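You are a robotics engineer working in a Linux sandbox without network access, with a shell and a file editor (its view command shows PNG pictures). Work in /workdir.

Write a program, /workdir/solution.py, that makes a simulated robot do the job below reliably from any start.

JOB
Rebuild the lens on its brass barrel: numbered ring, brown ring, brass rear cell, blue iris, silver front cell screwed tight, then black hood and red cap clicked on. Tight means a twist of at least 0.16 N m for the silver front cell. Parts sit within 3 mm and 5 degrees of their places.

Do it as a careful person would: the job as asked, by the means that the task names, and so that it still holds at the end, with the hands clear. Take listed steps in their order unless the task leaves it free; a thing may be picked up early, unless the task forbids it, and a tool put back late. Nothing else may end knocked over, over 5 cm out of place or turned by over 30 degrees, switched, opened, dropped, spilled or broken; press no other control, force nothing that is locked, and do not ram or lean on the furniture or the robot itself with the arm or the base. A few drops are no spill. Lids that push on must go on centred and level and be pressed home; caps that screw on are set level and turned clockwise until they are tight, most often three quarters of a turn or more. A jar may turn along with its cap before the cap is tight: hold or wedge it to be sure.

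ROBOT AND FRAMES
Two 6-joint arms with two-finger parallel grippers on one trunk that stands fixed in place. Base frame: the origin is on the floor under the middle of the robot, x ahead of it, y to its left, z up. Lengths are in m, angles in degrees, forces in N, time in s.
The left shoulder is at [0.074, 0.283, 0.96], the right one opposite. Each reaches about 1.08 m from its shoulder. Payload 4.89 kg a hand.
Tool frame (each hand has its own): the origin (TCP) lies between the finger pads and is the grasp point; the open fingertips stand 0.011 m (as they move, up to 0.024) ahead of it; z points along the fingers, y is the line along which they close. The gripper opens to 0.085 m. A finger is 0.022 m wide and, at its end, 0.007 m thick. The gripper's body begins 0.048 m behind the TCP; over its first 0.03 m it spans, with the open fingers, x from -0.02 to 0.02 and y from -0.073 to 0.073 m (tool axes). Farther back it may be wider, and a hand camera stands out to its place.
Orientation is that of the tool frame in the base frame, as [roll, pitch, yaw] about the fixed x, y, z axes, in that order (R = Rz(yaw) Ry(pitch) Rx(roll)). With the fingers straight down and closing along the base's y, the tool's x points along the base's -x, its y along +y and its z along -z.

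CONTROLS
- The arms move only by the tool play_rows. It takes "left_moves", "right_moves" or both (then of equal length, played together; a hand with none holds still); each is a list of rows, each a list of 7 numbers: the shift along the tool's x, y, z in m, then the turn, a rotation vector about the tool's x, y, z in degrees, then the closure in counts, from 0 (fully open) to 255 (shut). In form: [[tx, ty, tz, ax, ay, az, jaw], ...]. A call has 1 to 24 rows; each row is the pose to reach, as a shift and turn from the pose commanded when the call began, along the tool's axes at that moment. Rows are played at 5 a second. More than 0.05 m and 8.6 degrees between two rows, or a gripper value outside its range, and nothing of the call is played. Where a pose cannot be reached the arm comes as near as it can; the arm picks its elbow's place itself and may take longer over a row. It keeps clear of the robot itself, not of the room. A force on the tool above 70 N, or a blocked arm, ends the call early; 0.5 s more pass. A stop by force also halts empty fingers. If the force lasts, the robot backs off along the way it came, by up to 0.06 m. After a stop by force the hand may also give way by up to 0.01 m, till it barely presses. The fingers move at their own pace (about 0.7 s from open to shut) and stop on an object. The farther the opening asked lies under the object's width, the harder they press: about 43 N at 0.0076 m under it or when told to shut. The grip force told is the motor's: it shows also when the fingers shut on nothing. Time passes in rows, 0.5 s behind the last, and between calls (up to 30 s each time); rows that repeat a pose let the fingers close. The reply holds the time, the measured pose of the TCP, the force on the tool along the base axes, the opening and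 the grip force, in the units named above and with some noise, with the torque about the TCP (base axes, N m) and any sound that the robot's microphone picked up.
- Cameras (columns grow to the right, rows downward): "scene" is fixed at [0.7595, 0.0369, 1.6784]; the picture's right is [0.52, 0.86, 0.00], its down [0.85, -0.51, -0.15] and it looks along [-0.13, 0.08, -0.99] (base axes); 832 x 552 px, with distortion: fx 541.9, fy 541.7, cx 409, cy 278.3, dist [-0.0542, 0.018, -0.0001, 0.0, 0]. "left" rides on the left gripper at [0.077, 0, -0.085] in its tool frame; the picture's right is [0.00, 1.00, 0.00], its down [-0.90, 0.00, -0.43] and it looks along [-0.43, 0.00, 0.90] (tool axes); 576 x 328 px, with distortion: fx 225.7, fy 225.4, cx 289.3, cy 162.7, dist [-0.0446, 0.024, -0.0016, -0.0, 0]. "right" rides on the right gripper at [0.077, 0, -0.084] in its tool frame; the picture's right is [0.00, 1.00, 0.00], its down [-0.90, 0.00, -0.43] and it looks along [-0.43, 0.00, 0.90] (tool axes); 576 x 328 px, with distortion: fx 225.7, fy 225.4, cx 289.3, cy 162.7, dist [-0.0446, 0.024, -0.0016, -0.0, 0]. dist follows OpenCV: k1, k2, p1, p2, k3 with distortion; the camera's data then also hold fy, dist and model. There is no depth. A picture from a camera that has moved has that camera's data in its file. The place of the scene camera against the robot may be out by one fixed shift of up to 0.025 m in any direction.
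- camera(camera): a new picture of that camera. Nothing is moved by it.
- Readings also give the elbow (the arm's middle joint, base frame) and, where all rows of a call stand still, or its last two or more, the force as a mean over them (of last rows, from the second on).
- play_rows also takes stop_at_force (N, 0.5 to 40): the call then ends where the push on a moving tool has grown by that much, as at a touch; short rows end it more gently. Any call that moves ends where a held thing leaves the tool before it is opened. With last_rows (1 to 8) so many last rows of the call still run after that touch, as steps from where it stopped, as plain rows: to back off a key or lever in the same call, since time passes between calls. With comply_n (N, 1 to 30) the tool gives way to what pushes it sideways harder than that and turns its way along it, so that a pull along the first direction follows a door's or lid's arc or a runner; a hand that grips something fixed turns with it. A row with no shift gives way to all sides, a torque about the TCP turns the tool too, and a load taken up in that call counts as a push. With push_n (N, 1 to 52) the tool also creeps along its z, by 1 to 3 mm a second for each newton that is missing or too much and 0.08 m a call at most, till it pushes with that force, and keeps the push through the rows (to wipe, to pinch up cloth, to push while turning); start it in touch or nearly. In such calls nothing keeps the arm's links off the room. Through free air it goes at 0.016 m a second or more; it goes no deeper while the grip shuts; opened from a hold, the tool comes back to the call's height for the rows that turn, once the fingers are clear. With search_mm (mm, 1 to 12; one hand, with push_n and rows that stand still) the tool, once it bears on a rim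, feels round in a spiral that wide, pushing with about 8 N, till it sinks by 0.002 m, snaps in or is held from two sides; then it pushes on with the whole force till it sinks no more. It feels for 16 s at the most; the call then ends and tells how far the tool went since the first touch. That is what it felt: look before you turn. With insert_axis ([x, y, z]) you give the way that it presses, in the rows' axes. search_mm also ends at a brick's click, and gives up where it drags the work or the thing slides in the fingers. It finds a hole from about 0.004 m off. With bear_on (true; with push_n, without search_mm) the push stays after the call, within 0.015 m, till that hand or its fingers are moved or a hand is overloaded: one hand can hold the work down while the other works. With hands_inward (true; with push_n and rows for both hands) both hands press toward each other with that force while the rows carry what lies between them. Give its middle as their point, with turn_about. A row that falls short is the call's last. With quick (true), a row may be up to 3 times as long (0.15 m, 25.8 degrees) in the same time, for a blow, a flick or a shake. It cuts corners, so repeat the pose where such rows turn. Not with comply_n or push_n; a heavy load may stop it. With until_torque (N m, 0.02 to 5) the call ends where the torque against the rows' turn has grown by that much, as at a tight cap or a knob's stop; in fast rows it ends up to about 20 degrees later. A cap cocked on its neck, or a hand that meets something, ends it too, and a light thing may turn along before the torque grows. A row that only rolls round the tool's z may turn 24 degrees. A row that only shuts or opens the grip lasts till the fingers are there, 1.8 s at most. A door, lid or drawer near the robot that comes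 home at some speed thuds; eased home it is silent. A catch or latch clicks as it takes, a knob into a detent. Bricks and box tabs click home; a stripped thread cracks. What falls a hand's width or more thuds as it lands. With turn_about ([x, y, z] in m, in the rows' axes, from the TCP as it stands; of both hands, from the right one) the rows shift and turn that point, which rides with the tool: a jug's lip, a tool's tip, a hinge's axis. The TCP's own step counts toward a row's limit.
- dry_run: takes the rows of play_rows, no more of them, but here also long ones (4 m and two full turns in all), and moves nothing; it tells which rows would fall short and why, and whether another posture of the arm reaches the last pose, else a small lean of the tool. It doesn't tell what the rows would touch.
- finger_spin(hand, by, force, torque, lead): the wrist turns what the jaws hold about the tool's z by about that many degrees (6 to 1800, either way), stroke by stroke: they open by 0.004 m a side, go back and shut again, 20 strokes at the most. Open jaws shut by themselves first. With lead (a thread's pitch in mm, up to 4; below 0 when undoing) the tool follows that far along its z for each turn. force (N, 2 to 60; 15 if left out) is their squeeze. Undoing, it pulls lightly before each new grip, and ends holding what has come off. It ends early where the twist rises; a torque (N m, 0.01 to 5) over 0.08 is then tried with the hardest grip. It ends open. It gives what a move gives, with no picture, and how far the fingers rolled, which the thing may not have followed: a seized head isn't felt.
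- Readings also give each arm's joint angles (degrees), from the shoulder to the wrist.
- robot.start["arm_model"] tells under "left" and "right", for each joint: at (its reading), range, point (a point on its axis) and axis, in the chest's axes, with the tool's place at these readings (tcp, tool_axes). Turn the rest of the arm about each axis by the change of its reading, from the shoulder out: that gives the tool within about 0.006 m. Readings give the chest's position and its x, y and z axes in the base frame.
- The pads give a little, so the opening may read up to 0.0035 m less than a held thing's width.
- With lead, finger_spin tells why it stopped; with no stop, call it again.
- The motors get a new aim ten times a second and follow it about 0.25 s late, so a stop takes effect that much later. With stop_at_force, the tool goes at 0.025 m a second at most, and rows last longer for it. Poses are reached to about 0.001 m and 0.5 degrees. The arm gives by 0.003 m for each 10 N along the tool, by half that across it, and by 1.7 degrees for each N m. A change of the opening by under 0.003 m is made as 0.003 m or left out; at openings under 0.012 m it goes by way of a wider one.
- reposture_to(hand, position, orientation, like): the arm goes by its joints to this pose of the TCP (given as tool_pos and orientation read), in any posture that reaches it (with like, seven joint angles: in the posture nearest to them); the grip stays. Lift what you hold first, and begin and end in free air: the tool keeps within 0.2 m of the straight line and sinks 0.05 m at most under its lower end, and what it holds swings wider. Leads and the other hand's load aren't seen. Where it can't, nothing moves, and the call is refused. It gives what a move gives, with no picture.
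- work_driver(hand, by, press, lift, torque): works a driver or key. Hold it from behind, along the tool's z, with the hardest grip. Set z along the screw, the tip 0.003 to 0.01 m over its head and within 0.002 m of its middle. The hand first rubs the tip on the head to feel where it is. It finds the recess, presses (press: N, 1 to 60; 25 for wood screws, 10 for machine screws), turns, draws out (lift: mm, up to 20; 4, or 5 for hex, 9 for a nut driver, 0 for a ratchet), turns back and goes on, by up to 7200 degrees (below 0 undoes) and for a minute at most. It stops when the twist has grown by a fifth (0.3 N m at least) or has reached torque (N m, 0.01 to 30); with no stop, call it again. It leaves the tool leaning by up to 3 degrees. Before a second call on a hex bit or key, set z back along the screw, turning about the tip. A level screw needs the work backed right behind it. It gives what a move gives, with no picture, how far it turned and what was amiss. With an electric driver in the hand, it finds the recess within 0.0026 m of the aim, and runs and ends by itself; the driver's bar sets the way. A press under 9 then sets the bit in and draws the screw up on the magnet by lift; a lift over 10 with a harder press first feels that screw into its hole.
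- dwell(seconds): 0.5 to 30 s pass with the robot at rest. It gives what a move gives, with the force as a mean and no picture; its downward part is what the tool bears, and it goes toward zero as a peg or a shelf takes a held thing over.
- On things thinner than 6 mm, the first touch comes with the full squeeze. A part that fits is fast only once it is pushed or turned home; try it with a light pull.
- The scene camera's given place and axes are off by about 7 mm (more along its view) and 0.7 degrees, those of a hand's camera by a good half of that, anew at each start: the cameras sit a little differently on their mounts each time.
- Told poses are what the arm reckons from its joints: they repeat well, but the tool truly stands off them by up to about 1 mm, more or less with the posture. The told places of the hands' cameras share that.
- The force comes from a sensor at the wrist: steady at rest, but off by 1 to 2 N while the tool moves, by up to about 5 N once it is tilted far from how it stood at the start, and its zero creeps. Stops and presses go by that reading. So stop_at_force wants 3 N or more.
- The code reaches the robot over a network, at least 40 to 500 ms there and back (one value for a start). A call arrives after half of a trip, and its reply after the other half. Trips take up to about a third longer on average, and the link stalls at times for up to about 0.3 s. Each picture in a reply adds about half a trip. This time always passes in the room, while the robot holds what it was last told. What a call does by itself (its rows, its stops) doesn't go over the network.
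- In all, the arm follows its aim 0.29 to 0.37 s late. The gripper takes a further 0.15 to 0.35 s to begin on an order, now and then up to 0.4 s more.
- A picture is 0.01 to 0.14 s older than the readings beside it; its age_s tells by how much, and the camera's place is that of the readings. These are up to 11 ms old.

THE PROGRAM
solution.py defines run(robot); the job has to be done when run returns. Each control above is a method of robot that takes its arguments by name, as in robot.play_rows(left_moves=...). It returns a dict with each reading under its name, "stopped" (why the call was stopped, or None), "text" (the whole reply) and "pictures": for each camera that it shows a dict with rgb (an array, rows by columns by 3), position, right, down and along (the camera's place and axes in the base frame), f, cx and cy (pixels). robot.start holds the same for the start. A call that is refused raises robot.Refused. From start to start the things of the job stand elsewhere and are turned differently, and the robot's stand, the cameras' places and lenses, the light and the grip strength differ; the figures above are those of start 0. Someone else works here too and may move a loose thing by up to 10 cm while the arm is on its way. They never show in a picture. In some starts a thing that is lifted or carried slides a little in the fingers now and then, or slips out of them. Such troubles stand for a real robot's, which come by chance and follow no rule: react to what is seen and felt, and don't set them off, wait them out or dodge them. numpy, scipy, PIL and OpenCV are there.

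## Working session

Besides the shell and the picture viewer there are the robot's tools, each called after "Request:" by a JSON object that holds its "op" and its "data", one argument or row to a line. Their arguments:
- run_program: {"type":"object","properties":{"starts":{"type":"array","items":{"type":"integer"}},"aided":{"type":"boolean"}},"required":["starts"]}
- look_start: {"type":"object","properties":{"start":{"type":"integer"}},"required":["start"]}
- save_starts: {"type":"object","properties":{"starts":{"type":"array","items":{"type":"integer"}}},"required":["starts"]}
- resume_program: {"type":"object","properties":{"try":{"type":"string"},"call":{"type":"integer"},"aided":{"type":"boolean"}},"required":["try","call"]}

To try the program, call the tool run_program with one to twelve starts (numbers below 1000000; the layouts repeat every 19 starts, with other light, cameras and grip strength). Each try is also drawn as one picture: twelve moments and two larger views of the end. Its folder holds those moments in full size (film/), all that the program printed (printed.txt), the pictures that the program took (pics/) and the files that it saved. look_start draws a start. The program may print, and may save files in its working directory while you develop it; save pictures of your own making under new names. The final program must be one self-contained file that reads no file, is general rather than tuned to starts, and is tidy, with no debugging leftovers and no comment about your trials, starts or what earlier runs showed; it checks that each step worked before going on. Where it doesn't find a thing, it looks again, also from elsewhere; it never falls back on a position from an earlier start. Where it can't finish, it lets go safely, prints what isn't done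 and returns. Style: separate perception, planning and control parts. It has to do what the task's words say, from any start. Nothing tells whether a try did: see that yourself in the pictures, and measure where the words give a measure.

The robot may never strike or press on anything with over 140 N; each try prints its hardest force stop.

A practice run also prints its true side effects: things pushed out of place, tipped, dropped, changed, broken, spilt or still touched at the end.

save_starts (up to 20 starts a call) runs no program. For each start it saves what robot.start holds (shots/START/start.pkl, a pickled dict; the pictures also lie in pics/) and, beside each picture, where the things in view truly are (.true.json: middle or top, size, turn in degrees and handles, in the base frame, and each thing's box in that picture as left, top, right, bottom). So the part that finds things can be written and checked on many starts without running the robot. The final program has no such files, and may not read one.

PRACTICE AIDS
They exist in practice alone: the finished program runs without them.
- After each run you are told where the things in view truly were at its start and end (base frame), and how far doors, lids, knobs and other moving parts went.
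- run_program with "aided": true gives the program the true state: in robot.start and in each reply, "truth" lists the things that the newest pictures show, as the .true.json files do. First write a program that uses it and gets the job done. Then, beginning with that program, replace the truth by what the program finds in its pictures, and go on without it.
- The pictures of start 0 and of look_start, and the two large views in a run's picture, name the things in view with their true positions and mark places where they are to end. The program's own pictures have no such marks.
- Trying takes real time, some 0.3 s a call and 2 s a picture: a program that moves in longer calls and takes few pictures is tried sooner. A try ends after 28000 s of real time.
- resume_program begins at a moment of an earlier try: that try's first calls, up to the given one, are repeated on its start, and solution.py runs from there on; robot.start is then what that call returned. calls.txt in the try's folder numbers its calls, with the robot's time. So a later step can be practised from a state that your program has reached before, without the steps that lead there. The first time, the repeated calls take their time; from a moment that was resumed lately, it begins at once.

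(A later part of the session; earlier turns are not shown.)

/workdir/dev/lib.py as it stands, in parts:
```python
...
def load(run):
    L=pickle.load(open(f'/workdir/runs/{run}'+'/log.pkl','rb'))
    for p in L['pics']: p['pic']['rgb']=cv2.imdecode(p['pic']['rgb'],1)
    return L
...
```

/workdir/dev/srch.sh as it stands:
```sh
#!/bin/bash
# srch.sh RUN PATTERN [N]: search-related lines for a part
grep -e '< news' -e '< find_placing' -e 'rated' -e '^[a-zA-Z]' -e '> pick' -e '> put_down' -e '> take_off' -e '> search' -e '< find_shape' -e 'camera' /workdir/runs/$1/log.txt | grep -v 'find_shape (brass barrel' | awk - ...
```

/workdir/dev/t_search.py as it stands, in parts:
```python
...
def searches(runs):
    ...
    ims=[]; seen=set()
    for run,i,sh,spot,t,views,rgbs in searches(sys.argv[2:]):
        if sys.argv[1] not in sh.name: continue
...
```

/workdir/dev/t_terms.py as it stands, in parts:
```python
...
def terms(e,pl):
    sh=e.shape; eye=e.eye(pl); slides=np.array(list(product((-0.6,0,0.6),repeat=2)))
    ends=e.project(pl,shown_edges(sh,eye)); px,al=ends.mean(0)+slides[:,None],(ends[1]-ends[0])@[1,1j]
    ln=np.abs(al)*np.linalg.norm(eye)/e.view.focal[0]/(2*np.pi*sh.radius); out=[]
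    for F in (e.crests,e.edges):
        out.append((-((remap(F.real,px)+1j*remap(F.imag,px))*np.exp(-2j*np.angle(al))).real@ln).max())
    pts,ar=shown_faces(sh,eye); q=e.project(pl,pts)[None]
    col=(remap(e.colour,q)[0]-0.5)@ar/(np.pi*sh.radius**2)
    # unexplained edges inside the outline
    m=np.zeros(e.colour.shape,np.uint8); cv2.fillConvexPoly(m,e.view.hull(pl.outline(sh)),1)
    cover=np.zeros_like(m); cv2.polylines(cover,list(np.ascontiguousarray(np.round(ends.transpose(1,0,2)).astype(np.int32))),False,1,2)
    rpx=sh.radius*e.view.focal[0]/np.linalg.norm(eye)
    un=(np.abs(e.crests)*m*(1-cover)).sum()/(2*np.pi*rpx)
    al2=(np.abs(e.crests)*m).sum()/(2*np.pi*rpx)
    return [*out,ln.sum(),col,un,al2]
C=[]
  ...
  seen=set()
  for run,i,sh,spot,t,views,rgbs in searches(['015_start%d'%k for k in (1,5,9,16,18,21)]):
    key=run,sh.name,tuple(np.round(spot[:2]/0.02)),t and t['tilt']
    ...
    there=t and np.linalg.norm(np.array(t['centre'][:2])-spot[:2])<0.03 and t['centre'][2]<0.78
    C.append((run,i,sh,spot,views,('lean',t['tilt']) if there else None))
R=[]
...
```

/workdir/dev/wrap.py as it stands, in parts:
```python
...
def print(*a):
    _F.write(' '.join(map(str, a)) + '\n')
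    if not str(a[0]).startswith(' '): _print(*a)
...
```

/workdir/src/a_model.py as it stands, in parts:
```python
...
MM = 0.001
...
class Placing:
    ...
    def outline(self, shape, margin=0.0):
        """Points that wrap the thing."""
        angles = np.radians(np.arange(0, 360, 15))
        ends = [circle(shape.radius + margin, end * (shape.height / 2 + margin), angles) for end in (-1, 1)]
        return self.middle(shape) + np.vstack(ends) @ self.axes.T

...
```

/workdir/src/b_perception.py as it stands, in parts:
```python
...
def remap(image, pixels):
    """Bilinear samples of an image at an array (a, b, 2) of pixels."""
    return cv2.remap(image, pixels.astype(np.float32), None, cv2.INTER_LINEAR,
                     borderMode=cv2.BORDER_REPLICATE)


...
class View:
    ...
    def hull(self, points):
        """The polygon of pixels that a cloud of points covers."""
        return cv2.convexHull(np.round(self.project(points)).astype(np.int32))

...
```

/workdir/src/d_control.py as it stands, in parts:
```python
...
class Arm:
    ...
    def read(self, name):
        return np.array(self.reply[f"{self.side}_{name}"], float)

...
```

Request:
{"op": "run_program", "data": {
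  "starts": [1,9,16,2,3,4,7,12,13,14,15,17],
  "aided": true
}}

```text
start 1: the program ran to its end; ended at 1107 s after 470 calls; force stops 0; side effects: none; picture: runs/016_start1/film.png
truly, at the start (base frame, m): numbered aperture ring middle [0.702, -0.058, 0.746], turned -81.0 degrees; brown focus ring middle [0.851, -0.035, 0.75], turned -42.0 degrees; brass rear cell middle [0.916, -0.138, 0.749], turned 142.0 degrees; blue iris middle [0.546, 0.102, 0.747], turned -64.0 degrees; silver front cell middle [0.646, 0.194, 0.755], turned 142.0 degrees; short black hood middle [0.76, -0.129, 0.752], turned -50.0 degrees; red slip cap middle [0.687, 0.122, 0.746], turned -31.0 degrees; drying dish middle [0.799, 0.262, 0.761], turned -45.0 degrees; silica gel jar lid middle [0.926, 0.403, 0.84], turned -30.0 degrees
truly, at the end (base frame, m): numbered aperture ring middle [0.785, 0.042, 0.766], turned -59.0 degrees; brown focus ring middle [0.784, 0.042, 0.782], turned 34.0 degrees; silver front cell middle [0.785, 0.042, 0.807], turned 106.0 degrees; short black hood middle [0.785, 0.042, 0.827], turned -7.0 degrees; red slip cap middle [0.785, 0.042, 0.836], turned 8.0 degrees
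truly, parts that move: lens cleaner pump head slides from 0 (shut) to 5 (open) mm: -0 at the start, -0 to -0 on the way, -0 at the end; grey filter case lid turns from 0 (shut) to 125 (open) degrees: -0 at the start, -0 to -0 on the way, -0 at the end
numbered ring: it slipped out of the fingers
INJECT lift 2 4
brown ring: it slipped out of the fingers (injected)
brass rear cell: it is no longer where it was seen
brass rear cell: it slipped out of the fingers
INJECT carry 3 10
blue iris: it slipped out of the fingers (injected)
blue iris: it slipped out of the fingers
INJECT lift 3 5
silver front cell: it slipped out of the fingers (injected)
INJECT end 5 7
black hood: it slipped out of the fingers (injected)
black hood: it was not found on the bench
The lens is rebuilt.

start 9: the program ran to its end; ended at 933 s after 374 calls; force stops 0; side effects: none; picture: runs/016_start9/film.png
truly, at the start (base frame, m): numbered aperture ring middle [0.484, 0.058, 0.746], turned 27.0 degrees; brown focus ring middle [0.783, -0.042, 0.75], turned -40.0 degrees; brass rear cell middle [0.876, -0.135, 0.749], turned 35.0 degrees; blue iris middle [0.479, 0.157, 0.747], turned 136.0 degrees; silver front cell middle [0.528, 0.222, 0.755], turned -55.0 degrees; short black hood middle [0.652, -0.062, 0.752], turned 76.0 degrees; red slip cap middle [0.591, 0.138, 0.746], turned -55.0 degrees; silica gel jar lid middle [0.785, 0.403, 0.84], turned -30.0 degrees; silica gel jar middle [0.785, 0.403, 0.792], turned -30.0 degrees; drying dish middle [0.658, 0.262, 0.761], turned -45.0 degrees; lens cleaner pump head middle [0.976, 0.24, 0.875], slid to -0.0 (shut 0.0, open 0.005)
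truly, at the end (base frame, m): numbered aperture ring middle [0.644, 0.042, 0.766], turned 71.0 degrees; brown focus ring middle [0.644, 0.042, 0.782], turned 90.0 degrees; silver front cell middle [0.643, 0.042, 0.807], turned -108.0 degrees; short black hood middle [0.643, 0.042, 0.827], turned 61.0 degrees; red slip cap middle [0.643, 0.042, 0.836], turned 38.0 degrees; silica gel jar lid middle [0.785, 0.403, 0.84], turned -30.0 degrees; drying dish middle [0.658, 0.262, 0.761], turned -45.0 degrees; silica gel jar middle [0.785, 0.403, 0.792], turned -30.0 degrees
truly, parts that move: lens cleaner pump head slides from 0 (shut) to 5 (open) mm: -0 at the start, -0 to -0 on the way, -0 at the end; grey filter case lid turns from 0 (shut) to 125 (open) degrees: -0 at the start, -0 to -0 on the way, -0 at the end
INJECT end 5 7
numbered ring: it slipped out of the fingers (injected)
numbered ring: it was not found on the bench
INJECT carry 9 15
brown ring: it slipped out of the fingers (injected)
brass rear cell: it slipped out of the fingers
INJECT lift 1 5
silver front cell: it slipped out of the fingers (injected)
INJECT carry 1 7
red cap: it slipped out of the fingers (injected)
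The lens is rebuilt.

start 16: the program ran to its end; ended at 1213 s after 502 calls; force stops 0; side effects: none; picture: runs/016_start16/film.png
truly, at the start (base frame, m): numbered aperture ring middle [0.713, -0.06, 0.746], turned -77.0 degrees; brown focus ring middle [0.942, -0.066, 0.75], turned 138.0 degrees; brass rear cell middle [0.836, -0.226, 0.749], turned 160.0 degrees; blue iris middle [0.585, 0.042, 0.747], turned -36.0 degrees; silver front cell middle [0.637, 0.183, 0.755], turned -25.0 degrees; short black hood middle [0.805, -0.143, 0.752], turned -40.0 degrees; red slip cap middle [0.751, 0.146, 0.746], turned -54.0 degrees; silica gel jar lid middle [0.926, 0.403, 0.84], turned -30.0 degrees; drying dish middle [0.799, 0.262, 0.761], turned -45.0 degrees; silica gel jar middle [0.926, 0.403, 0.792], turned -30.0 degrees
truly, at the end (base frame, m): numbered aperture ring middle [0.785, 0.042, 0.766], turned 9.0 degrees; brown focus ring middle [0.785, 0.043, 0.782], turned 13.0 degrees; blue iris middle [0.785, 0.042, 0.807], turned -20.0 degrees; silver front cell middle [0.785, 0.042, 0.807], turned 51.0 degrees; short black hood middle [0.785, 0.042, 0.827], turned 97.0 degrees; red slip cap middle [0.785, 0.042, 0.836], turned 44.0 degrees
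truly, parts that move: lens cleaner pump head slides from 0 (shut) to 5 (open) mm: -0 at the start, -0 to -0 on the way, -0 at the end; grey filter case lid turns from 0 (shut) to 125 (open) degrees: -0 at the start, -0 to -0 on the way, -0 at the end; bench scale tare button slides from 0 (shut) to 2 (open) mm: -0 at the start, -0 to -0 on the way, -0 at the end
INJECT carry 3 6
numbered ring: it slipped out of the fingers (injected)
INJECT lift 1 4
brown ring: it slipped out of the fingers (injected)
INJECT end 9 11
brass rear cell: it slipped out of the fingers (injected)
brass rear cell: it was not found on the bench
brass rear cell: it slipped out of the fingers
brass rear cell: it was not found on the bench
INJECT lift 1 5
blue iris: it slipped out of the fingers (injected)
silver front cell: it slipped out of the fingers
black hood: it slipped out of the fingers
The lens is rebuilt.

start 2: the program ran to its end; ended at 899 s after 375 calls; force stops 0; side effects: none; picture: runs/016_start2/film.png
truly, at the start (base frame, m): numbered aperture ring middle [0.637, 0.022, 0.746], turned -38.0 degrees; brown focus ring middle [0.875, -0.043, 0.75], turned 65.0 degrees; brass rear cell middle [0.879, -0.157, 0.749], turned -40.0 degrees; blue iris middle [0.575, 0.091, 0.747], turned -20.0 degrees; silver front cell middle [0.644, 0.203, 0.755], turned -44.0 degrees; short black hood middle [0.745, -0.107, 0.752], turned -45.0 degrees; red slip cap middle [0.759, 0.144, 0.746], turned 151.0 degrees; drying dish middle [0.799, 0.262, 0.761], turned -45.0 degrees
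truly, at the end (base frame, m): numbered aperture ring middle [0.784, 0.043, 0.766], turned -11.0 degrees; brown focus ring middle [0.785, 0.043, 0.782], turned 111.0 degrees; silver front cell middle [0.785, 0.043, 0.807], turned -135.0 degrees; short black hood middle [0.785, 0.043, 0.827], turned -4.0 degrees; red slip cap middle [0.785, 0.043, 0.836], turned -152.0 degrees
truly, parts that move: lens cleaner pump head slides from 0 (shut) to 5 (open) mm: -0 at the start, -0 to -0 on the way, -0 at the end
numbered ring: it is no longer where it was seen
INJECT carry 1 6
brown ring: it slipped out of the fingers (injected)
INJECT end 9 9
brass rear cell: it slipped out of the fingers (injected)
brass rear cell: it was not found on the bench
INJECT lift 5 6
red cap: it slipped out of the fingers (injected)
The lens is rebuilt.

start 3: the program ran to its end; ended at 1464 s after 604 calls; force stops 0; side effects: ol hood on the floor; picture: runs/016_start3/film.png
truly, at the start (base frame, m): numbered aperture ring middle [0.521, 0.109, 0.746], turned -47.0 degrees; brown focus ring middle [0.588, 0.019, 0.75], turned 11.0 degrees; brass rear cell middle [0.791, -0.17, 0.749], turned -10.0 degrees; blue iris middle [0.49, 0.176, 0.747], turned -43.0 degrees; silver front cell middle [0.557, 0.239, 0.755], turned -15.0 degrees; short black hood middle [0.663, -0.029, 0.752], turned -35.0 degrees; red slip cap middle [0.604, 0.158, 0.746], turned -47.0 degrees; drying dish middle [0.693, 0.297, 0.761], turned -45.0 degrees; silica gel jar lid middle [0.82, 0.438, 0.84], turned -30.0 degrees; silica gel jar middle [0.82, 0.438, 0.792], turned -30.0 degrees
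truly, at the end (base frame, m): numbered aperture ring middle [0.679, 0.077, 0.766], turned -5.0 degrees; brown focus ring middle [0.679, 0.078, 0.782], turned -7.0 degrees; silver front cell middle [0.679, 0.078, 0.807], turned -97.0 degrees; short black hood middle [-0.371, -1.01, 0.028], turned -136.0 degrees; red slip cap middle [0.604, 0.158, 0.746], turned -47.0 degrees; silica gel jar lid middle [0.82, 0.438, 0.84], turned -30.0 degrees; drying dish middle [0.693, 0.297, 0.761], turned -45.0 degrees; silica gel jar middle [0.82, 0.438, 0.792], turned -30.0 degrees
truly, parts that move: lens cleaner pump head slides from 0 (shut) to 5 (open) mm: -0 at the start, -0 to -0 on the way, -0 at the end; bench scale tare button slides from 0 (shut) to 2 (open) mm: -0 at the start, -0 to -0 on the way, -0 at the end; grey filter case lid turns from 0 (shut) to 125 (open) degrees: -0 at the start, -0 to -0 on the way, -0 at the end
INJECT carry 1 5
brown ring: it slipped out of the fingers (injected)
INJECT end 8 9
blue iris: it slipped out of the fingers (injected)
blue iris: it was not found on the bench
INJECT lift 1 5
silver front cell: it slipped out of the fingers (injected)
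INJECT carry 7 12
black hood: it slipped out of the fingers (injected)
black hood: it was not found on the bench
black hood: it was not found on the bench
black hood: it was not found on the bench
black hood: it was not found on the bench
black hood: it was not found on the bench
black hood: it was not found on the bench
black hood: it was not found on the bench
black hood: it was not found on the bench
black hood: it was not found on the bench
Not done: black hood, red cap

start 4: the program ran to its end; ended at 1334 s after 528 calls; force stops 0; side effects: ol front on the floor; picture: runs/016_start4/film.png
truly, at the start (base frame, m): numbered aperture ring middle [0.744, 0.082, 0.746], turned 161.0 degrees; brown focus ring middle [0.811, 0.009, 0.75], turned -60.0 degrees; brass rear cell middle [1.05, -0.131, 0.749], turned 54.0 degrees; blue iris middle [0.66, 0.143, 0.747], turned -40.0 degrees; silver front cell middle [0.705, 0.255, 0.755], turned 20.0 degrees; short black hood middle [0.952, 0.066, 0.752], turned 92.0 degrees; red slip cap middle [0.806, 0.233, 0.746], turned -41.0 degrees; drying dish middle [0.87, 0.332, 0.761], turned -45.0 degrees
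truly, at the end (base frame, m): numbered aperture ring middle [0.856, 0.113, 0.766], turned -136.0 degrees; brown focus ring middle [0.856, 0.113, 0.782], turned -11.0 degrees; blue iris middle [0.856, 0.113, 0.807], turned -23.0 degrees; short black hood middle [0.952, 0.066, 0.752], turned 92.0 degrees; red slip cap middle [0.806, 0.233, 0.746], turned -41.0 degrees
truly, parts that move: lens cleaner pump head slides from 0 (shut) to 5 (open) mm: -0 at the start, -0 to -0 on the way, -0 at the end; grey filter case lid turns from 0 (shut) to 125 (open) degrees: -0 at the start, -0 to -0 on the way, -0 at the end; wide-angle lens focus switch slides from 0 (shut) to 5 (open) mm: 0 at the start, 0 to 0 on the way, 0 at the end; wide-angle lens focus ring turns from 0 (shut) to 120 (open) degrees: 0 at the start, 0 to 0 on the way, 0 at the end; bench scale tare button slides from 0 (shut) to 2 (open) mm: -0 at the start, -0 to -0 on the way, -0 at the end
numbered ring: it is no longer where it was seen
INJECT carry 7 10
silver front cell: it slipped out of the fingers (injected)
silver front cell: it was not found on the bench
silver front cell: it was not found on the bench
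silver front cell: it was not found on the bench
silver front cell: it was not found on the bench
silver front cell: it was not found on the bench
silver front cell: it was not found on the bench
silver front cell: it was not found on the bench
silver front cell: it was not found on the bench
silver front cell: it was not found on the bench
Not done: silver front cell, black hood, red cap

start 7: the program ran to its end; ended at 1659 s after 565 calls; force stops 0; side effects: none; picture: runs/016_start7/film.png
truly, at the start (base frame, m): numbered aperture ring middle [0.537, 0.047, 0.746], turned -31.0 degrees; brown focus ring middle [0.742, 0.0, 0.75], turned -22.0 degrees; brass rear cell middle [0.681, -0.177, 0.749], turned 146.0 degrees; blue iris middle [0.462, 0.105, 0.747], turned -72.0 degrees; silver front cell middle [0.523, 0.189, 0.755], turned -44.0 degrees; short black hood middle [0.602, -0.078, 0.752], turned -46.0 degrees; red slip cap middle [0.59, 0.131, 0.746], turned -56.0 degrees; drying dish middle [0.658, 0.262, 0.761], turned -45.0 degrees; silica gel jar lid middle [0.785, 0.403, 0.84], turned -30.0 degrees
truly, at the end (base frame, m): numbered aperture ring middle [0.644, 0.042, 0.766], turned -23.0 degrees; brown focus ring middle [0.643, 0.042, 0.782], turned -148.0 degrees; silver front cell middle [0.643, 0.042, 0.807], turned 78.0 degrees; short black hood middle [0.643, 0.042, 0.827], turned -137.0 degrees; red slip cap middle [0.643, 0.042, 0.836], turned -24.0 degrees; silica gel jar lid middle [0.785, 0.403, 0.84], turned -30.0 degrees; drying dish middle [0.658, 0.262, 0.761], turned -45.0 degrees; silica gel jar middle [0.785, 0.403, 0.792], turned -30.0 degrees
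truly, parts that move: lens cleaner pump head slides from 0 (shut) to 5 (open) mm: -0 at the start, -0 to -0 on the way, -0 at the end; grey filter case lid turns from 0 (shut) to 125 (open) degrees: -0 at the start, -0 to -0 on the way, -0 at the end
INJECT end 9 9
brass rear cell: it slipped out of the fingers (injected)
brass rear cell: it was not found on the bench
INJECT carry 4 8
blue iris: it slipped out of the fingers (injected)
blue iris: it is no longer where it was seen
INJECT carry 7 8
silver front cell: it slipped out of the fingers (injected)
silver front cell: it was not found on the bench
INJECT carry 1 7
black hood: it slipped out of the fingers (injected)
black hood: it slipped out of the fingers
black hood: it does not come to its seat
The lens is rebuilt.

start 12: the program ran to its end; ended at 980 s after 383 calls; force stops 0; side effects: none; picture: runs/016_start12/film.png
truly, at the start (base frame, m): numbered aperture ring middle [0.556, -0.059, 0.746], turned -28.0 degrees; brown focus ring middle [0.676, -0.082, 0.75], turned 57.0 degrees; brass rear cell middle [0.826, -0.149, 0.749], turned -33.0 degrees; blue iris middle [0.516, 0.063, 0.747], turned 113.0 degrees; silver front cell middle [0.599, 0.137, 0.755], turned -44.0 degrees; short black hood middle [0.722, -0.155, 0.752], turned -49.0 degrees; red slip cap middle [0.623, 0.032, 0.746], turned -82.0 degrees; drying dish middle [0.728, 0.191, 0.761], turned -45.0 degrees; silica gel jar lid middle [0.856, 0.332, 0.84], turned -30.0 degrees; silica gel jar middle [0.856, 0.332, 0.792], turned -30.0 degrees
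truly, at the end (base frame, m): numbered aperture ring middle [0.715, -0.028, 0.766], turned 22.0 degrees; brown focus ring middle [0.714, -0.028, 0.782], turned 2.0 degrees; brass rear cell middle [0.714, -0.028, 0.801], turned 13.0 degrees; silver front cell middle [0.714, -0.028, 0.807], turned -46.0 degrees; short black hood middle [0.714, -0.028, 0.827], turned -131.0 degrees; red slip cap middle [0.714, -0.028, 0.836], turned -93.0 degrees
INJECT carry 4 7
numbered ring: it slipped out of the fingers (injected)
INJECT end 7 7
brass rear cell: it slipped out of the fingers (injected)
brass rear cell: it was not found on the bench
INJECT carry 1 6
black hood: it slipped out of the fingers (injected)
INJECT carry 4 5
red cap: it slipped out of the fingers (injected)
red cap: it was not found on the bench
The lens is rebuilt.

start 13: the program ran to its end; ended at 661 s after 295 calls; force stops 0; side effects: none; picture: runs/016_start13/film.png
truly, at the start (base frame, m): numbered aperture ring middle [0.53, 0.012, 0.746], turned -76.0 degrees; brown focus ring middle [0.768, -0.028, 0.75], turned -40.0 degrees; brass rear cell middle [0.762, -0.121, 0.749], turned -60.0 degrees; blue iris middle [0.45, 0.116, 0.747], turned -137.0 degrees; silver front cell middle [0.5, 0.182, 0.755], turned -123.0 degrees; short black hood middle [0.614, -0.099, 0.752], turned 21.0 degrees; red slip cap middle [0.607, 0.141, 0.746], turned -17.0 degrees; silica gel jar lid middle [0.785, 0.403, 0.84], turned -30.0 degrees; silica gel jar middle [0.785, 0.403, 0.792], turned -30.0 degrees; drying dish middle [0.658, 0.262, 0.761], turned -45.0 degrees; lens cleaner pump head middle [0.976, 0.24, 0.875], slid to -0.0 (shut 0.0, open 0.005)
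truly, at the end (base frame, m): numbered aperture ring middle [0.644, 0.042, 0.766], turned -24.0 degrees; brown focus ring middle [0.644, 0.042, 0.782], turned -102.0 degrees; silver front cell middle [0.643, 0.042, 0.807], turned -61.0 degrees; short black hood middle [0.643, 0.042, 0.827], turned -50.0 degrees; red slip cap middle [0.643, 0.042, 0.836], turned 36.0 degrees; silica gel jar lid middle [0.785, 0.403, 0.84], turned -30.0 degrees; drying dish middle [0.658, 0.262, 0.761], turned -45.0 degrees; silica gel jar middle [0.785, 0.403, 0.792], turned -30.0 degrees
truly, parts that move: lens cleaner pump head slides from 0 (shut) to 5 (open) mm: -0 at the start, -0 to -0 on the way, -0 at the end; grey filter case lid turns from 0 (shut) to 125 (open) degrees: -0 at the start, -0 to -0 on the way, -0 at the end
INJECT lift 2 4
brown ring: it slipped out of the fingers (injected)
brass rear cell: it slipped out of the fingers
INJECT carry 2 7
black hood: it slipped out of the fingers (injected)
The lens is rebuilt.

start 14: the program ran to its end; ended at 829 s after 361 calls; force stops 0; side effects: none; picture: runs/016_start14/film.png
truly, at the start (base frame, m): numbered aperture ring middle [0.587, -0.061, 0.746], turned -69.0 degrees; brown focus ring middle [0.835, -0.13, 0.75], turned -73.0 degrees; brass rear cell middle [0.823, -0.301, 0.749], turned -24.0 degrees; blue iris middle [0.474, -0.013, 0.747], turned -44.0 degrees; silver front cell middle [0.57, 0.119, 0.755], turned -41.0 degrees; short black hood middle [0.673, -0.108, 0.752], turned -117.0 degrees; red slip cap middle [0.657, 0.063, 0.746], turned -127.0 degrees; drying dish middle [0.728, 0.191, 0.761], turned -45.0 degrees; silica gel jar lid middle [0.856,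 0.332, 0.84], turned -30.0 degrees
truly, at the end (base frame, m): numbered aperture ring middle [0.715, -0.028, 0.766], turned -55.0 degrees; brown focus ring middle [0.715, -0.028, 0.782], turned 160.0 degrees; silver front cell middle [0.714, -0.028, 0.807], turned -101.0 degrees; short black hood middle [0.714, -0.028, 0.827], turned 168.0 degrees; red slip cap middle [0.714, -0.028, 0.836], turned -61.0 degrees; silica gel jar lid middle [0.856, 0.332, 0.84], turned -30.0 degrees
truly, parts that move: grey filter case lid turns from 0 (shut) to 125 (open) degrees: -0 at the start, -0 to -0 on the way, -0 at the end
INJECT carry 3 13
numbered ring: it slipped out of the fingers (injected)
INJECT carry 1 7
brown ring: it slipped out of the fingers (injected)
INJECT carry 1 11
brass rear cell: it slipped out of the fingers (injected)
brass rear cell: it slipped out of the fingers
INJECT end 10 11
black hood: it slipped out of the fingers (injected)
black hood: it was not found on the bench
The lens is rebuilt.

start 15: the program ran to its end; ended at 2258 s after 719 calls; force stops 0; side effects: ol front on the floor; picture: runs/016_start15/film.png
truly, at the start (base frame, m): numbered aperture ring middle [0.616, 0.105, 0.746], turned -101.0 degrees; brown focus ring middle [0.781, -0.124, 0.75], turned -123.0 degrees; brass rear cell middle [0.584, -0.176, 0.749], turned -64.0 degrees; blue iris middle [0.665, 0.191, 0.747], turned -87.0 degrees; silver front cell middle [0.741, 0.206, 0.755], turned 54.0 degrees; short black hood middle [0.666, -0.12, 0.752], turned 24.0 degrees; red slip cap middle [0.7, 0.121, 0.746], turned 9.0 degrees; dust brush middle [0.85, -0.32, 0.756], turned -78.0 degrees; lens cloth middle [0.915, -0.052,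 0.743], its own corners [[0.816, 0.027, 0.744], [0.835, -0.15, 0.743], [1.013, -0.132, 0.745], [0.995, 0.046, 0.743]], 100% lying open
truly, at the end (base frame, m): numbered aperture ring middle [0.735, 0.024, 0.766], turned -92.0 degrees; brown focus ring middle [0.735, 0.025, 0.782], turned -174.0 degrees; blue iris middle [0.735, 0.024, 0.807], turned 62.0 degrees; silver front cell middle [0.3, 0.707, 0.026], turned -117.0 degrees; short black hood middle [0.666, -0.12, 0.752], turned 24.0 degrees; red slip cap middle [0.697, 0.125, 0.746], turned 12.0 degrees
truly, parts that move: grey filter case lid turns from 0 (shut) to 125 (open) degrees: -0 at the start, -0 to -0 on the way, -0 at the end; bench scale tare button slides from 0 (shut) to 2 (open) mm: -0 at the start, -0 to -0 on the way, -0 at the end
INJECT lift 3 4
brown ring: it slipped out of the fingers (injected)
INJECT lift 2 4
brass rear cell: it slipped out of the fingers (injected)
INJECT end 6 8
blue iris: it slipped out of the fingers (injected)
INJECT carry 7 9
silver front cell: it slipped out of the fingers (injected)
silver front cell: it was not found on the bench
silver front cell: it was not found on the bench
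silver front cell: it was not found on the bench
silver front cell: it was not found on the bench
silver front cell: it was not found on the bench
silver front cell: it was not found on the bench
silver front cell: it was not found on the bench
silver front cell: it was not found on the bench
silver front cell: it was not found on the bench
Not done: silver front cell, black hood, red cap

start 17: the program ran to its end; ended at 880 s after 362 calls; force stops 0; side effects: none; picture: runs/016_start17/film.png
truly, at the start (base frame, m): numbered aperture ring middle [0.697, -0.012, 0.746], turned -100.0 degrees; brown focus ring middle [0.825, -0.149, 0.75], turned -110.0 degrees; brass rear cell middle [0.836, -0.221, 0.749], turned -71.0 degrees; blue iris middle [0.701, 0.135, 0.747], turned -76.0 degrees; silver front cell middle [0.836, 0.173, 0.755], turned -109.0 degrees; short black hood middle [0.67, -0.141, 0.752], turned 14.0 degrees; red slip cap middle [0.788, 0.085, 0.746], turned -111.0 degrees
truly, at the end (base frame, m): numbered aperture ring middle [0.785, -0.025, 0.766], turned -96.0 degrees; brown focus ring middle [0.785, -0.025, 0.783], turned -136.0 degrees; blue iris middle [0.785, -0.026, 0.807], turned -91.0 degrees; silver front cell middle [0.891, 0.09, 0.755], turned 30.0 degrees; short black hood middle [0.67, -0.141, 0.752], turned 14.0 degrees; red slip cap middle [0.771, 0.138, 0.746], turned -83.0 degrees
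truly, parts that move: lens cleaner pump head slides from 0 (shut) to 5 (open) mm: -0 at the start, -0 to -0 on the way, -0 at the end; grey filter case lid turns from 0 (shut) to 125 (open) degrees: -0 at the start, -0 to -0 on the way, -0 at the end; bench scale tare button slides from 0 (shut) to 2 (open) mm: -0 at the start, -0 to -0 on the way, -0 at the end
INJECT end 6 8
blue iris: it slipped out of the fingers (injected)
INJECT carry 5 9
silver front cell: it slipped out of the fingers (injected)
silver front cell: it is no longer where it was seen
silver front cell: the fingers did not close on it
silver front cell: a finger met something
silver front cell: it is no longer where it was seen
silver front cell: it is no longer where it was seen
silver front cell: the fingers did not close on it
silver front cell: it is no longer where it was seen
silver front cell: it is no longer where it was seen
silver front cell: it is no longer where it was seen
Not done: silver front cell, black hood, red cap
```

```bash
cd /workdir && for f in runs/01[56]_*/log.txt; do grep -H -B0 'left the tool' $f | sed -e 's/runs\///' -e 's/\/log.txt: *//' -e 's/ F \[.*w / w /' -e 's/, /,/g' | cut -c1-150; done; dev/srch.sh 016_start17 "silver front" 46 230
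```

```text
015_start16#69 t131 l 3x[-46.9,73.6,-0.1][0,0,-16,255]  -> [728.2,29.3,849.8] [179.9,0.0,151.2] w the measured one 
015_start5#212 t445 r 5x[-0.0,-0.4,-110.6][0,0,0,255]  -> [807.3,-185.8,873.0] [179.9,0.6,180.0] w the measured one ['heard: thud']
016_start1#54 t96 l 4x[-0.3,0.4,-89.1][0,0,0,255]  -> [702.8,-58.7,850.5] [180.0,0.1,150.0] w the measured one 
--
016_start1#145 t301 r 8x[-71.7,182.4,0.1][0,0,21,255]  -> [798.0,11.6,854.5] [-179.8,-0.1,-152.7] w the measured one ['heard: thud']
--
016_start1#208 t444 r 20x[-19.2,-0.1,71.2][0,0,0,255] {'stop_at_force': 4} -> [675.4,17.8,837.8] [-180.0,-15.1,-120.0] w the measured one 
016_start13#113 t227 l 4x[-0.4,0.6,-80.5][0,0,0,255]  -> [763.5,-120.4,852.5] [179.8,0.0,164.9] w the measured one 
016_start14#155 t321 r 8x[124.6,24.7,1.7][0,0,-45,255]  -> [771.4,-173.3,853.3] [-180.0,0.0,150.2] w the measured one 
016_start16#226 t529 l 5x[-98.3,25.3,0.1][0,0,-12,255]  -> [785.3,42.1,854.1] [-180.0,-0.2,161.9] w the measured one 
--
016_start16#360 t851 l 5x[-0.1,0.2,-102.0][0,0,0,255]  -> [637.6,182.6,863.5] [179.8,0.1,134.7] w the measured one 
--
016_start16#443 t1082 r 5x[-0.2,-0.2,-110.5][0,0,0,255]  -> [804.7,-143.2,872.6] [-179.8,0.1,-90.1] w the measured one 
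016_start7#418 t1259 l 5x[-56.9,-0.4,-81.4][0,0,0,255]  -> [655.5,-123.1,875.0] [-179.7,35.0,-135.4] w the measured one 
016_start9#159 t373 r 11x[177.7,232.0,-0.9][0,0,-13,255]  -> [659.1,28.8,853.3] [-179.7,0.6,-152.8] w the measured one 
silver front cell: it slipped out of the fingers (injected)
 > search (silver front cell)
s45  < news (silver front cell) = ([971.57,124.3,740.52],[893.57,90.3,740.52],[773.57,140.3,740.52])   TRUTH [0.891,0.09,0.755] z [0.74,0.77] tilt 0
l46 l47 l48  < find_placing (silver front cell,[971.57,124.3,740.52]) = L([984.72,135.38,740.52] l150 y18) (11.6s)   TRUTH [0.891,0.09,0.755] z [0.74,0.77] tilt 0
   rated l150y18:0.59 l133y256:0.53 l51y198:0.52 l153y252:0.52 l34y197:0.47
 > pick (silver front cell,G(left P([984.38,135.38,774.57] y0 t20) w52 hold [3.0,0.0,9.25] ax [0.74,-0.16,0.65] end 20 c5.3))
l49  < find_placing (silver front cell,[984.72,135.38,740.52]) = None   TRUTH [0.891,0.09,0.755] z [0.74,0.77] tilt 0
   rated l147y20:0.16
silver front cell: it is no longer where it was seen
 > search (silver front cell)
s50  < news (silver front cell) = ([973.57,124.3,740.52],[893.57,90.3,740.52],[773.57,140.3,740.52])   TRUTH [0.891,0.09,0.755] z [0.74,0.77] tilt 0
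l51 l52 l53  < find_placing (silver front cell,[973.57,124.3,740.52]) = L([964.32,132.17,740.52] l151 y256) (9.2s)   TRUTH [0.891,0.09,0.755] z [0.74,0.77] tilt 0
   rated l151y256:0.55 l162y176:0.53 l162y195:0.52 l151y237:0.52 l130y257:0.51
 > pick (silver front cell,G(left P([965.7,132.97,773.97] y30 t15) w52 hold [4.0,0.0,8.75] ax [-0.09,0.35,0.93] end 15 c5.2))
l54  < find_placing (silver front cell,[964.32,132.17,740.52]) = L([962.85,129.1,740.52] l151 y253)   TRUTH [0.891,0.09,0.755] z [0.74,0.77] tilt 0
   rated l151y253:0.63
silver front cell: the fingers did not close on it
 > search (silver front cell)
s55  < news (silver front cell) = ([989.57,92.3,740.52],[891.57,90.3,740.52],[773.57,140.3,740.52])   TRUTH [0.891,0.09,0.755] z [0.74,0.77] tilt 0
l56 l57 l58  < find_placing (silver front cell,[989.57,92.3,740.52]) = L([976.4,102.97,740.52] l180 y-7) (11.4s)   TRUTH [0.891,0.09,0.755] z [0.74,0.77] tilt 0
   rated l130y279:0.51 l149y260:0.50 l163y214:0.49 l147y239:0.48 l131y258:0.47
 > pick (silver front cell,G(left P([968.76,100.93,765.01] y-165 t-50) w52 hold [-2.0,0.0,12.0] ax [-0.77,-0.0,0.64] end 40 c2.7))
l59  < find_placing (silver front cell,[976.4,102.97,740.52]) = L([969.76,107.94,740.52] l180 y-16)   TRUTH [0.891,0.09,0.755] z [0.74,0.77] tilt 0
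   rated l180y-16:0.42
silver front cell: a finger met something
 > search (silver front cell)
s60  < news (silver front cell) = ([987.57,90.3,740.52],[891.57,90.3,740.52],[773.57,140.3,740.52])   TRUTH [0.891,0.09,0.755] z [0.74,0.77] tilt 0
l61 l62 l63  < find_placing (silver front cell,[987.57,90.3,740.52]) = L([994.75,100.27,740.52] l180 y-3) (11.8s)   TRUTH [0.891,0.09,0.755] z [0.74,0.77] tilt 0
   rated l134y138:0.50 l161y172:0.50 l151y211:0.49 l132y259:0.48 l149y193:0.46
 > pick (silver front cell,G(left P([993.36,105.47,765.29] y-75 t40) w52 hold [2.0,0.0,10.75] ax [0.64,-0.0,0.77] end -50 c5.1))
l64  < find_placing (silver front cell,[994.75,100.27,740.52]) = None   TRUTH [0.891,0.09,0.755] z [0.74,0.77] tilt 0
   rated l180y-1:-0.30
silver front cell: it is no longer where it was seen
 > search (silver front cell)
s65  < news (silver front cell) = ([989.57,88.3,740.52],[891.57,90.3,740.52],[773.57,140.3,740.52])   TRUTH [0.891,0.09,0.755] z [0.74,0.77] tilt 0
l66 l67 l68  < find_placing (silver front cell,[989.57,88.3,740.52]) = L([975.3,94.47,740.52] l151 y254) (9.5s)   TRUTH [0.891,0.09,0.755] z [0.74,0.77] tilt 0
   rated l151y254:0.57 l151y238:0.56 l132y260:0.52 l131y241:0.49 l160y193:0.48
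 > pick (silver front cell,G(left P([973.69,96.08,774.57] y-45 t30) w52 hold [3.0,0.0,9.75] ax [0.64,0.43,0.64] end 30 c6.2))
l69  < find_placing (silver front cell,[975.3,94.47,740.52]) = None   TRUTH [0.891,0.09,0.755] z [0.74,0.77] tilt 0
   rated l151y259:0.09
silver front cell: it is no longer where it was seen
 > search (silver front cell)
s70  < news (silver front cell) = ([987.57,90.3,740.52],[891.57,90.3,740.52],[773.57,140.3,740.52])   TRUTH [0.891,0.09,0.755] z [0.74,0.77] tilt 0
l71 l72 l73  < find_placing (silver front cell,[987.57,90.3,740.52]) = L([999.19,103.31,740.52] l52 y201) (11.7s)   TRUTH [0.891,0.09,0.755] z [0.74,0.77] tilt 0
   rated l52y201:0.54 l130y18:0.52 l163y234:0.51 l149y254:0.51 l129y276:0.50
 > pick (silver front cell,G(left P([994.96,114.28,799.84] y111 t-50) w30 hold [-15.0,0.0,27.93] ax [0.47,-0.79,-0.4] end -50 c5.1))
```

View /workdir/runs/016_start17/film.png

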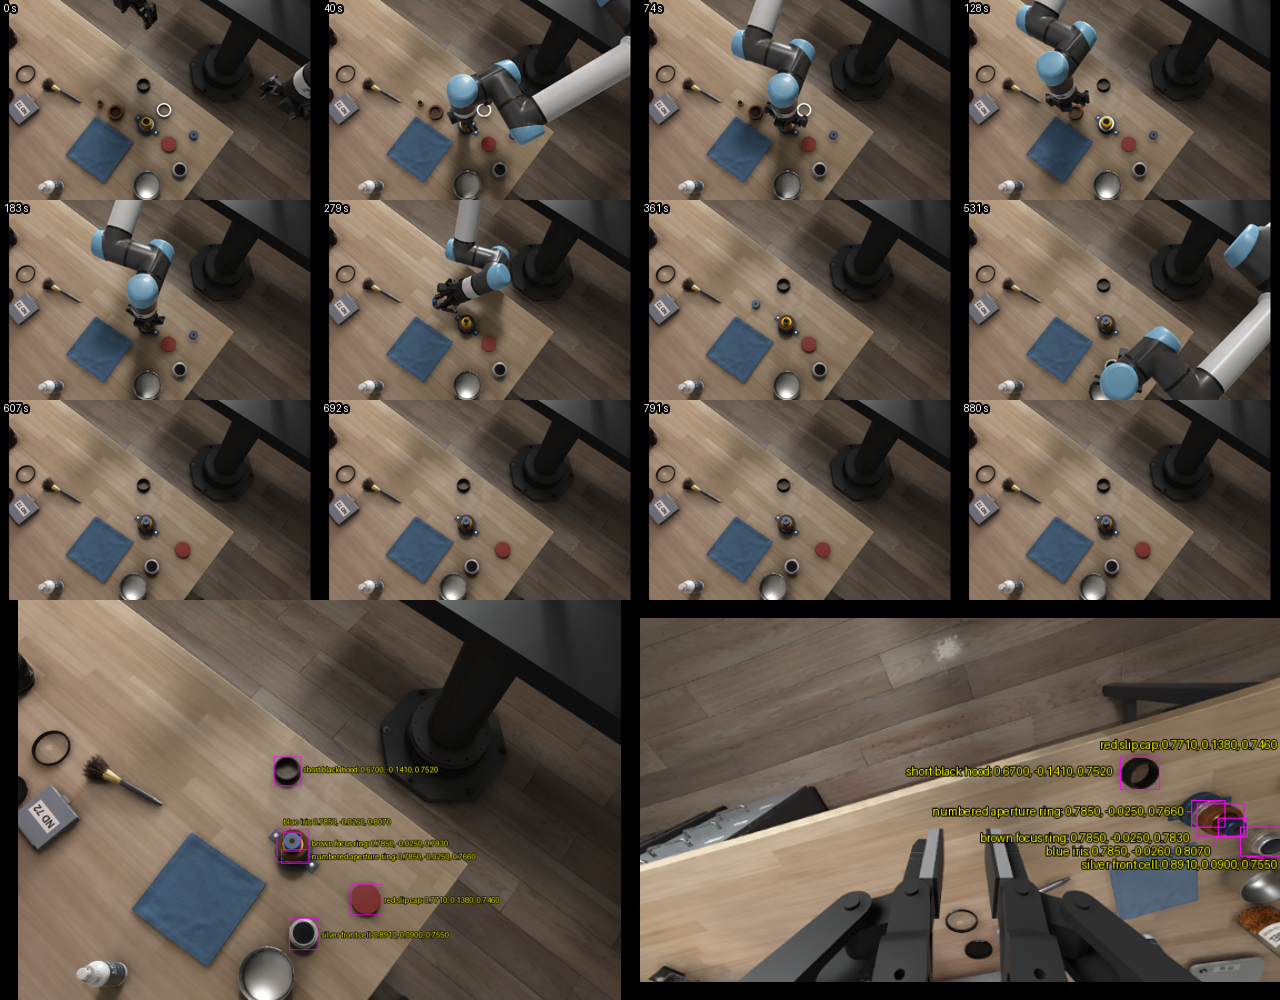

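```bash
cd /workdir && python3 - <<'P'
s=open('dev/t_terms.py').read()
a=s.index('    # unexplained'); b=s.index('C=[]')
s=s[:a]+'''    halo=[remap(e.colour,e.view.hull(pl.outline(sh,m*MM)).reshape(1,-1,2)).mean() for m in (4,7)]
    return [*out,ln.sum(),col,*halo]
'''+s[b:]
s=s.replace("searches(['015_start%d'%k for k in (1,5,9,16,18,21)])","searches(sys.argv[2:])")
s=s.replace("    C.append((run,i,sh,spot,views,('lean',t['tilt']) if there else None))","    if there or len([c for c in C if c[0]==run and c[2] is sh and c[5] is None])<4: C.append((run,i,sh,spot,views,('lean',t['tilt']) if there else None))")
open('dev/t_terms.py','w').write(s)
P
export OMP_NUM_THREADS=1 OPENBLAS_NUM_THREADS=1
( (python3 dev/t_terms.py a; python3 dev/t_terms.py c 016_start{1,9,16,2,3,4} ) > /tmp/a.txt 2>&1 & (python3 dev/t_terms.py b 015_start{1,5,9,16,18,21}; python3 dev/t_terms.py d 016_start{7,12,13,14,15,17}) > /tmp/b.txt 2>&1; wait); cat /tmp/a.txt /tmp/b.txt; ls -la /tmp/terms*
```

```text
Still running in the background as job /tmp/bash_jobs.1000/68e82b996ca5 (pid 6135).
```

```bash
cat /tmp/bash_jobs.1000/68e82b996ca5/rc /tmp/bash_jobs.1000/68e82b996ca5/stdout 2>&1; ls -la /tmp/terms*; pgrep -af t_terms
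```

```text
0
-rw-r--r-- 1 agent agent 172883 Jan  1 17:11 /tmp/termsa.pkl
-rw-r--r-- 1 agent agent 234162 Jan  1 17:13 /tmp/termsb.pkl
-rw-r--r-- 1 agent agent 227734 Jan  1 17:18 /tmp/termsc.pkl
-rw-r--r-- 1 agent agent 262167 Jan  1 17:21 /tmp/termsd.pkl
-rw-r--r-- 1 agent agent 172883 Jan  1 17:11 /tmp/termsa.pkl
-rw-r--r-- 1 agent agent 234162 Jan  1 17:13 /tmp/termsb.pkl
-rw-r--r-- 1 agent agent 227734 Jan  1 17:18 /tmp/termsc.pkl
-rw-r--r-- 1 agent agent 262167 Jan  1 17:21 /tmp/termsd.pkl
```

```bash
cd /workdir && cat > dev/t_weights.py <<'P'
import pickle,numpy as np
R=sum((pickle.load(open(f'/tmp/terms{k}.pkl','rb')) for k in 'abcd'),[])
def right(r,c):
    k,v=r['truth']; rev='ring' in r['name']
    if k=='axis':
        d=c['axis']@v; return (abs(d) if rev else d)>0.75
    l=abs(c['lean']); return abs(l-v)<30 or (rev and abs(180-l-v)<30)
def ev(w,pen):
    pres=[];marg=[];absn=[]
    for r in R:
        tag=r['name'].split()[-1][:4]+'@'+r['run'][1:3]+'.'+r['run'][9:]+'.'+str(r['i'])
        s=np.array([c['t']@w-pen*(abs(c['lean']-90*round(c['lean']/90))>7) for c in r['c']])
        if r['truth'] is None: absn.append((-s.max(),tag))
        else:
            ok=np.array([right(r,c) for c in r['c']])
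            if not ok.any(): continue
            pres.append((s[ok].max(),tag)); marg.append((s[ok].max()-s[~ok].max(),tag))
    f=lambda L,k=1:' '.join(f'{k*a:.2f}{b}' for a,b in sorted(L)[:8])
    print(w,pen,len(pres),len(absn),'\n  pres',f(pres),'\n  marg',f(marg),'\n  abs ',f(absn,-1))
for w in ([1,0,-.2,1,0,0],[1,0,-.2,1,-.5,0],[1,0,-.2,1,-1,0],[1,0,-.2,1,0,-.5],[1,0,-.2,1,0,-1]): ev(np.array(w),.1)
P
python3 dev/t_weights.py
```

```text
[ 1.   0.  -0.2  1.   0.   0. ] 0.1 121 69 
  pres 0.54iris@14.4.46 0.55ring@14.4.17 0.55cell@14.9.47 0.57hood@15.16.81 0.62cell@14.25.64 0.62cell@15.21.52 0.64cell@16.9.40 0.65cap@14.0.46 
  marg -0.03cap@14.4.79 0.01cap@14.25.85 0.05cap@16.9.62 0.05iris@14.9.34 0.06cap@14.0.46 0.11hood@14.4.66 0.15iris@14.4.46 0.15iris@14.25.51 
  abs  1.38iris@16.17.30 1.23ring@16.16.28 0.74cell@15.9.47 0.61cell@15.1.76 0.57cell@15.9.62 0.55ring@15.1.20 0.49cell@16.17.48 0.48cell@15.9.67
[ 1.   0.  -0.2  1.  -0.5  0. ] 0.1 121 69 
  pres 0.49ring@14.4.17 0.54iris@14.4.46 0.55cell@14.9.47 0.57hood@15.16.81 0.62cell@14.25.64 0.62cell@15.21.52 0.63cell@14.4.54 0.64cell@16.9.40 
  marg -0.03cap@14.4.79 0.01cap@14.25.85 0.05iris@14.9.34 0.06cap@14.0.46 0.07cap@16.9.62 0.11hood@14.4.66 0.15iris@14.4.46 0.15iris@14.25.51 
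  abs  1.38iris@16.17.30 1.21ring@16.16.28 0.46cell@15.9.47 0.38cell@15.1.76 0.35cell@15.9.62 0.29cell@15.9.67 0.27cell@15.9.52 0.25ring@15.1.20
[ 1.   0.  -0.2  1.  -1.   0. ] 0.1 121 69 
  pres 0.42ring@14.4.17 0.54iris@14.4.46 0.55cell@14.9.47 0.57hood@15.16.81 0.58cell@14.4.54 0.62cell@14.25.64 0.62cell@15.21.52 0.64cell@16.9.40 
  marg -0.03cap@14.4.79 0.01cap@14.25.85 0.05iris@14.9.34 0.06cap@14.0.46 0.09cap@16.9.62 0.10hood@14.4.66 0.15iris@14.4.46 0.15iris@14.25.51 
  abs  1.38iris@16.17.30 1.19ring@16.16.28 0.17cell@15.9.47 0.16cell@15.1.76 0.14cell@15.9.62 0.10cell@15.9.67 0.07cell@15.9.52 -0.03cell@16.17.68
[ 1.   0.  -0.2  1.   0.  -0.5] 0.1 121 69 
  pres 0.50ring@14.4.17 0.54iris@14.4.46 0.55cell@14.9.47 0.57hood@15.16.81 0.62cell@15.21.52 0.62cell@14.25.64 0.64cell@16.9.40 0.65cap@14.0.46 
  marg -0.03cap@14.4.79 0.01cap@14.25.85 0.05cap@16.9.62 0.05iris@14.9.34 0.06cap@14.0.46 0.11hood@14.4.66 0.15iris@14.4.46 0.15iris@14.25.51 
  abs  1.38iris@16.17.30 1.23ring@16.16.28 0.52cell@15.9.47 0.42cell@15.1.76 0.38cell@15.9.62 0.31cell@15.9.67 0.30ring@15.1.20 0.24cell@15.9.52
[ 1.   0.  -0.2  1.   0.  -1. ] 0.1 121 69 
  pres 0.44ring@14.4.17 0.54iris@14.4.46 0.55cell@14.9.47 0.57hood@15.16.81 0.61cell@15.21.52 0.62cell@14.25.64 0.63cell@14.4.54 0.64cell@16.9.40 
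  marg -0.03cap@14.4.79 0.01cap@14.25.85 0.05cap@16.9.62 0.05iris@14.9.34 0.06cap@14.0.46 0.11hood@14.4.66 0.15iris@14.4.46 0.15iris@14.25.51 
  abs  1.37iris@16.17.30 1.22ring@16.16.28 0.30cell@15.9.47 0.23cell@15.1.76 0.20cell@15.9.62 0.14cell@15.9.67 0.04ring@15.1.20 0.04cell@15.9.52
```

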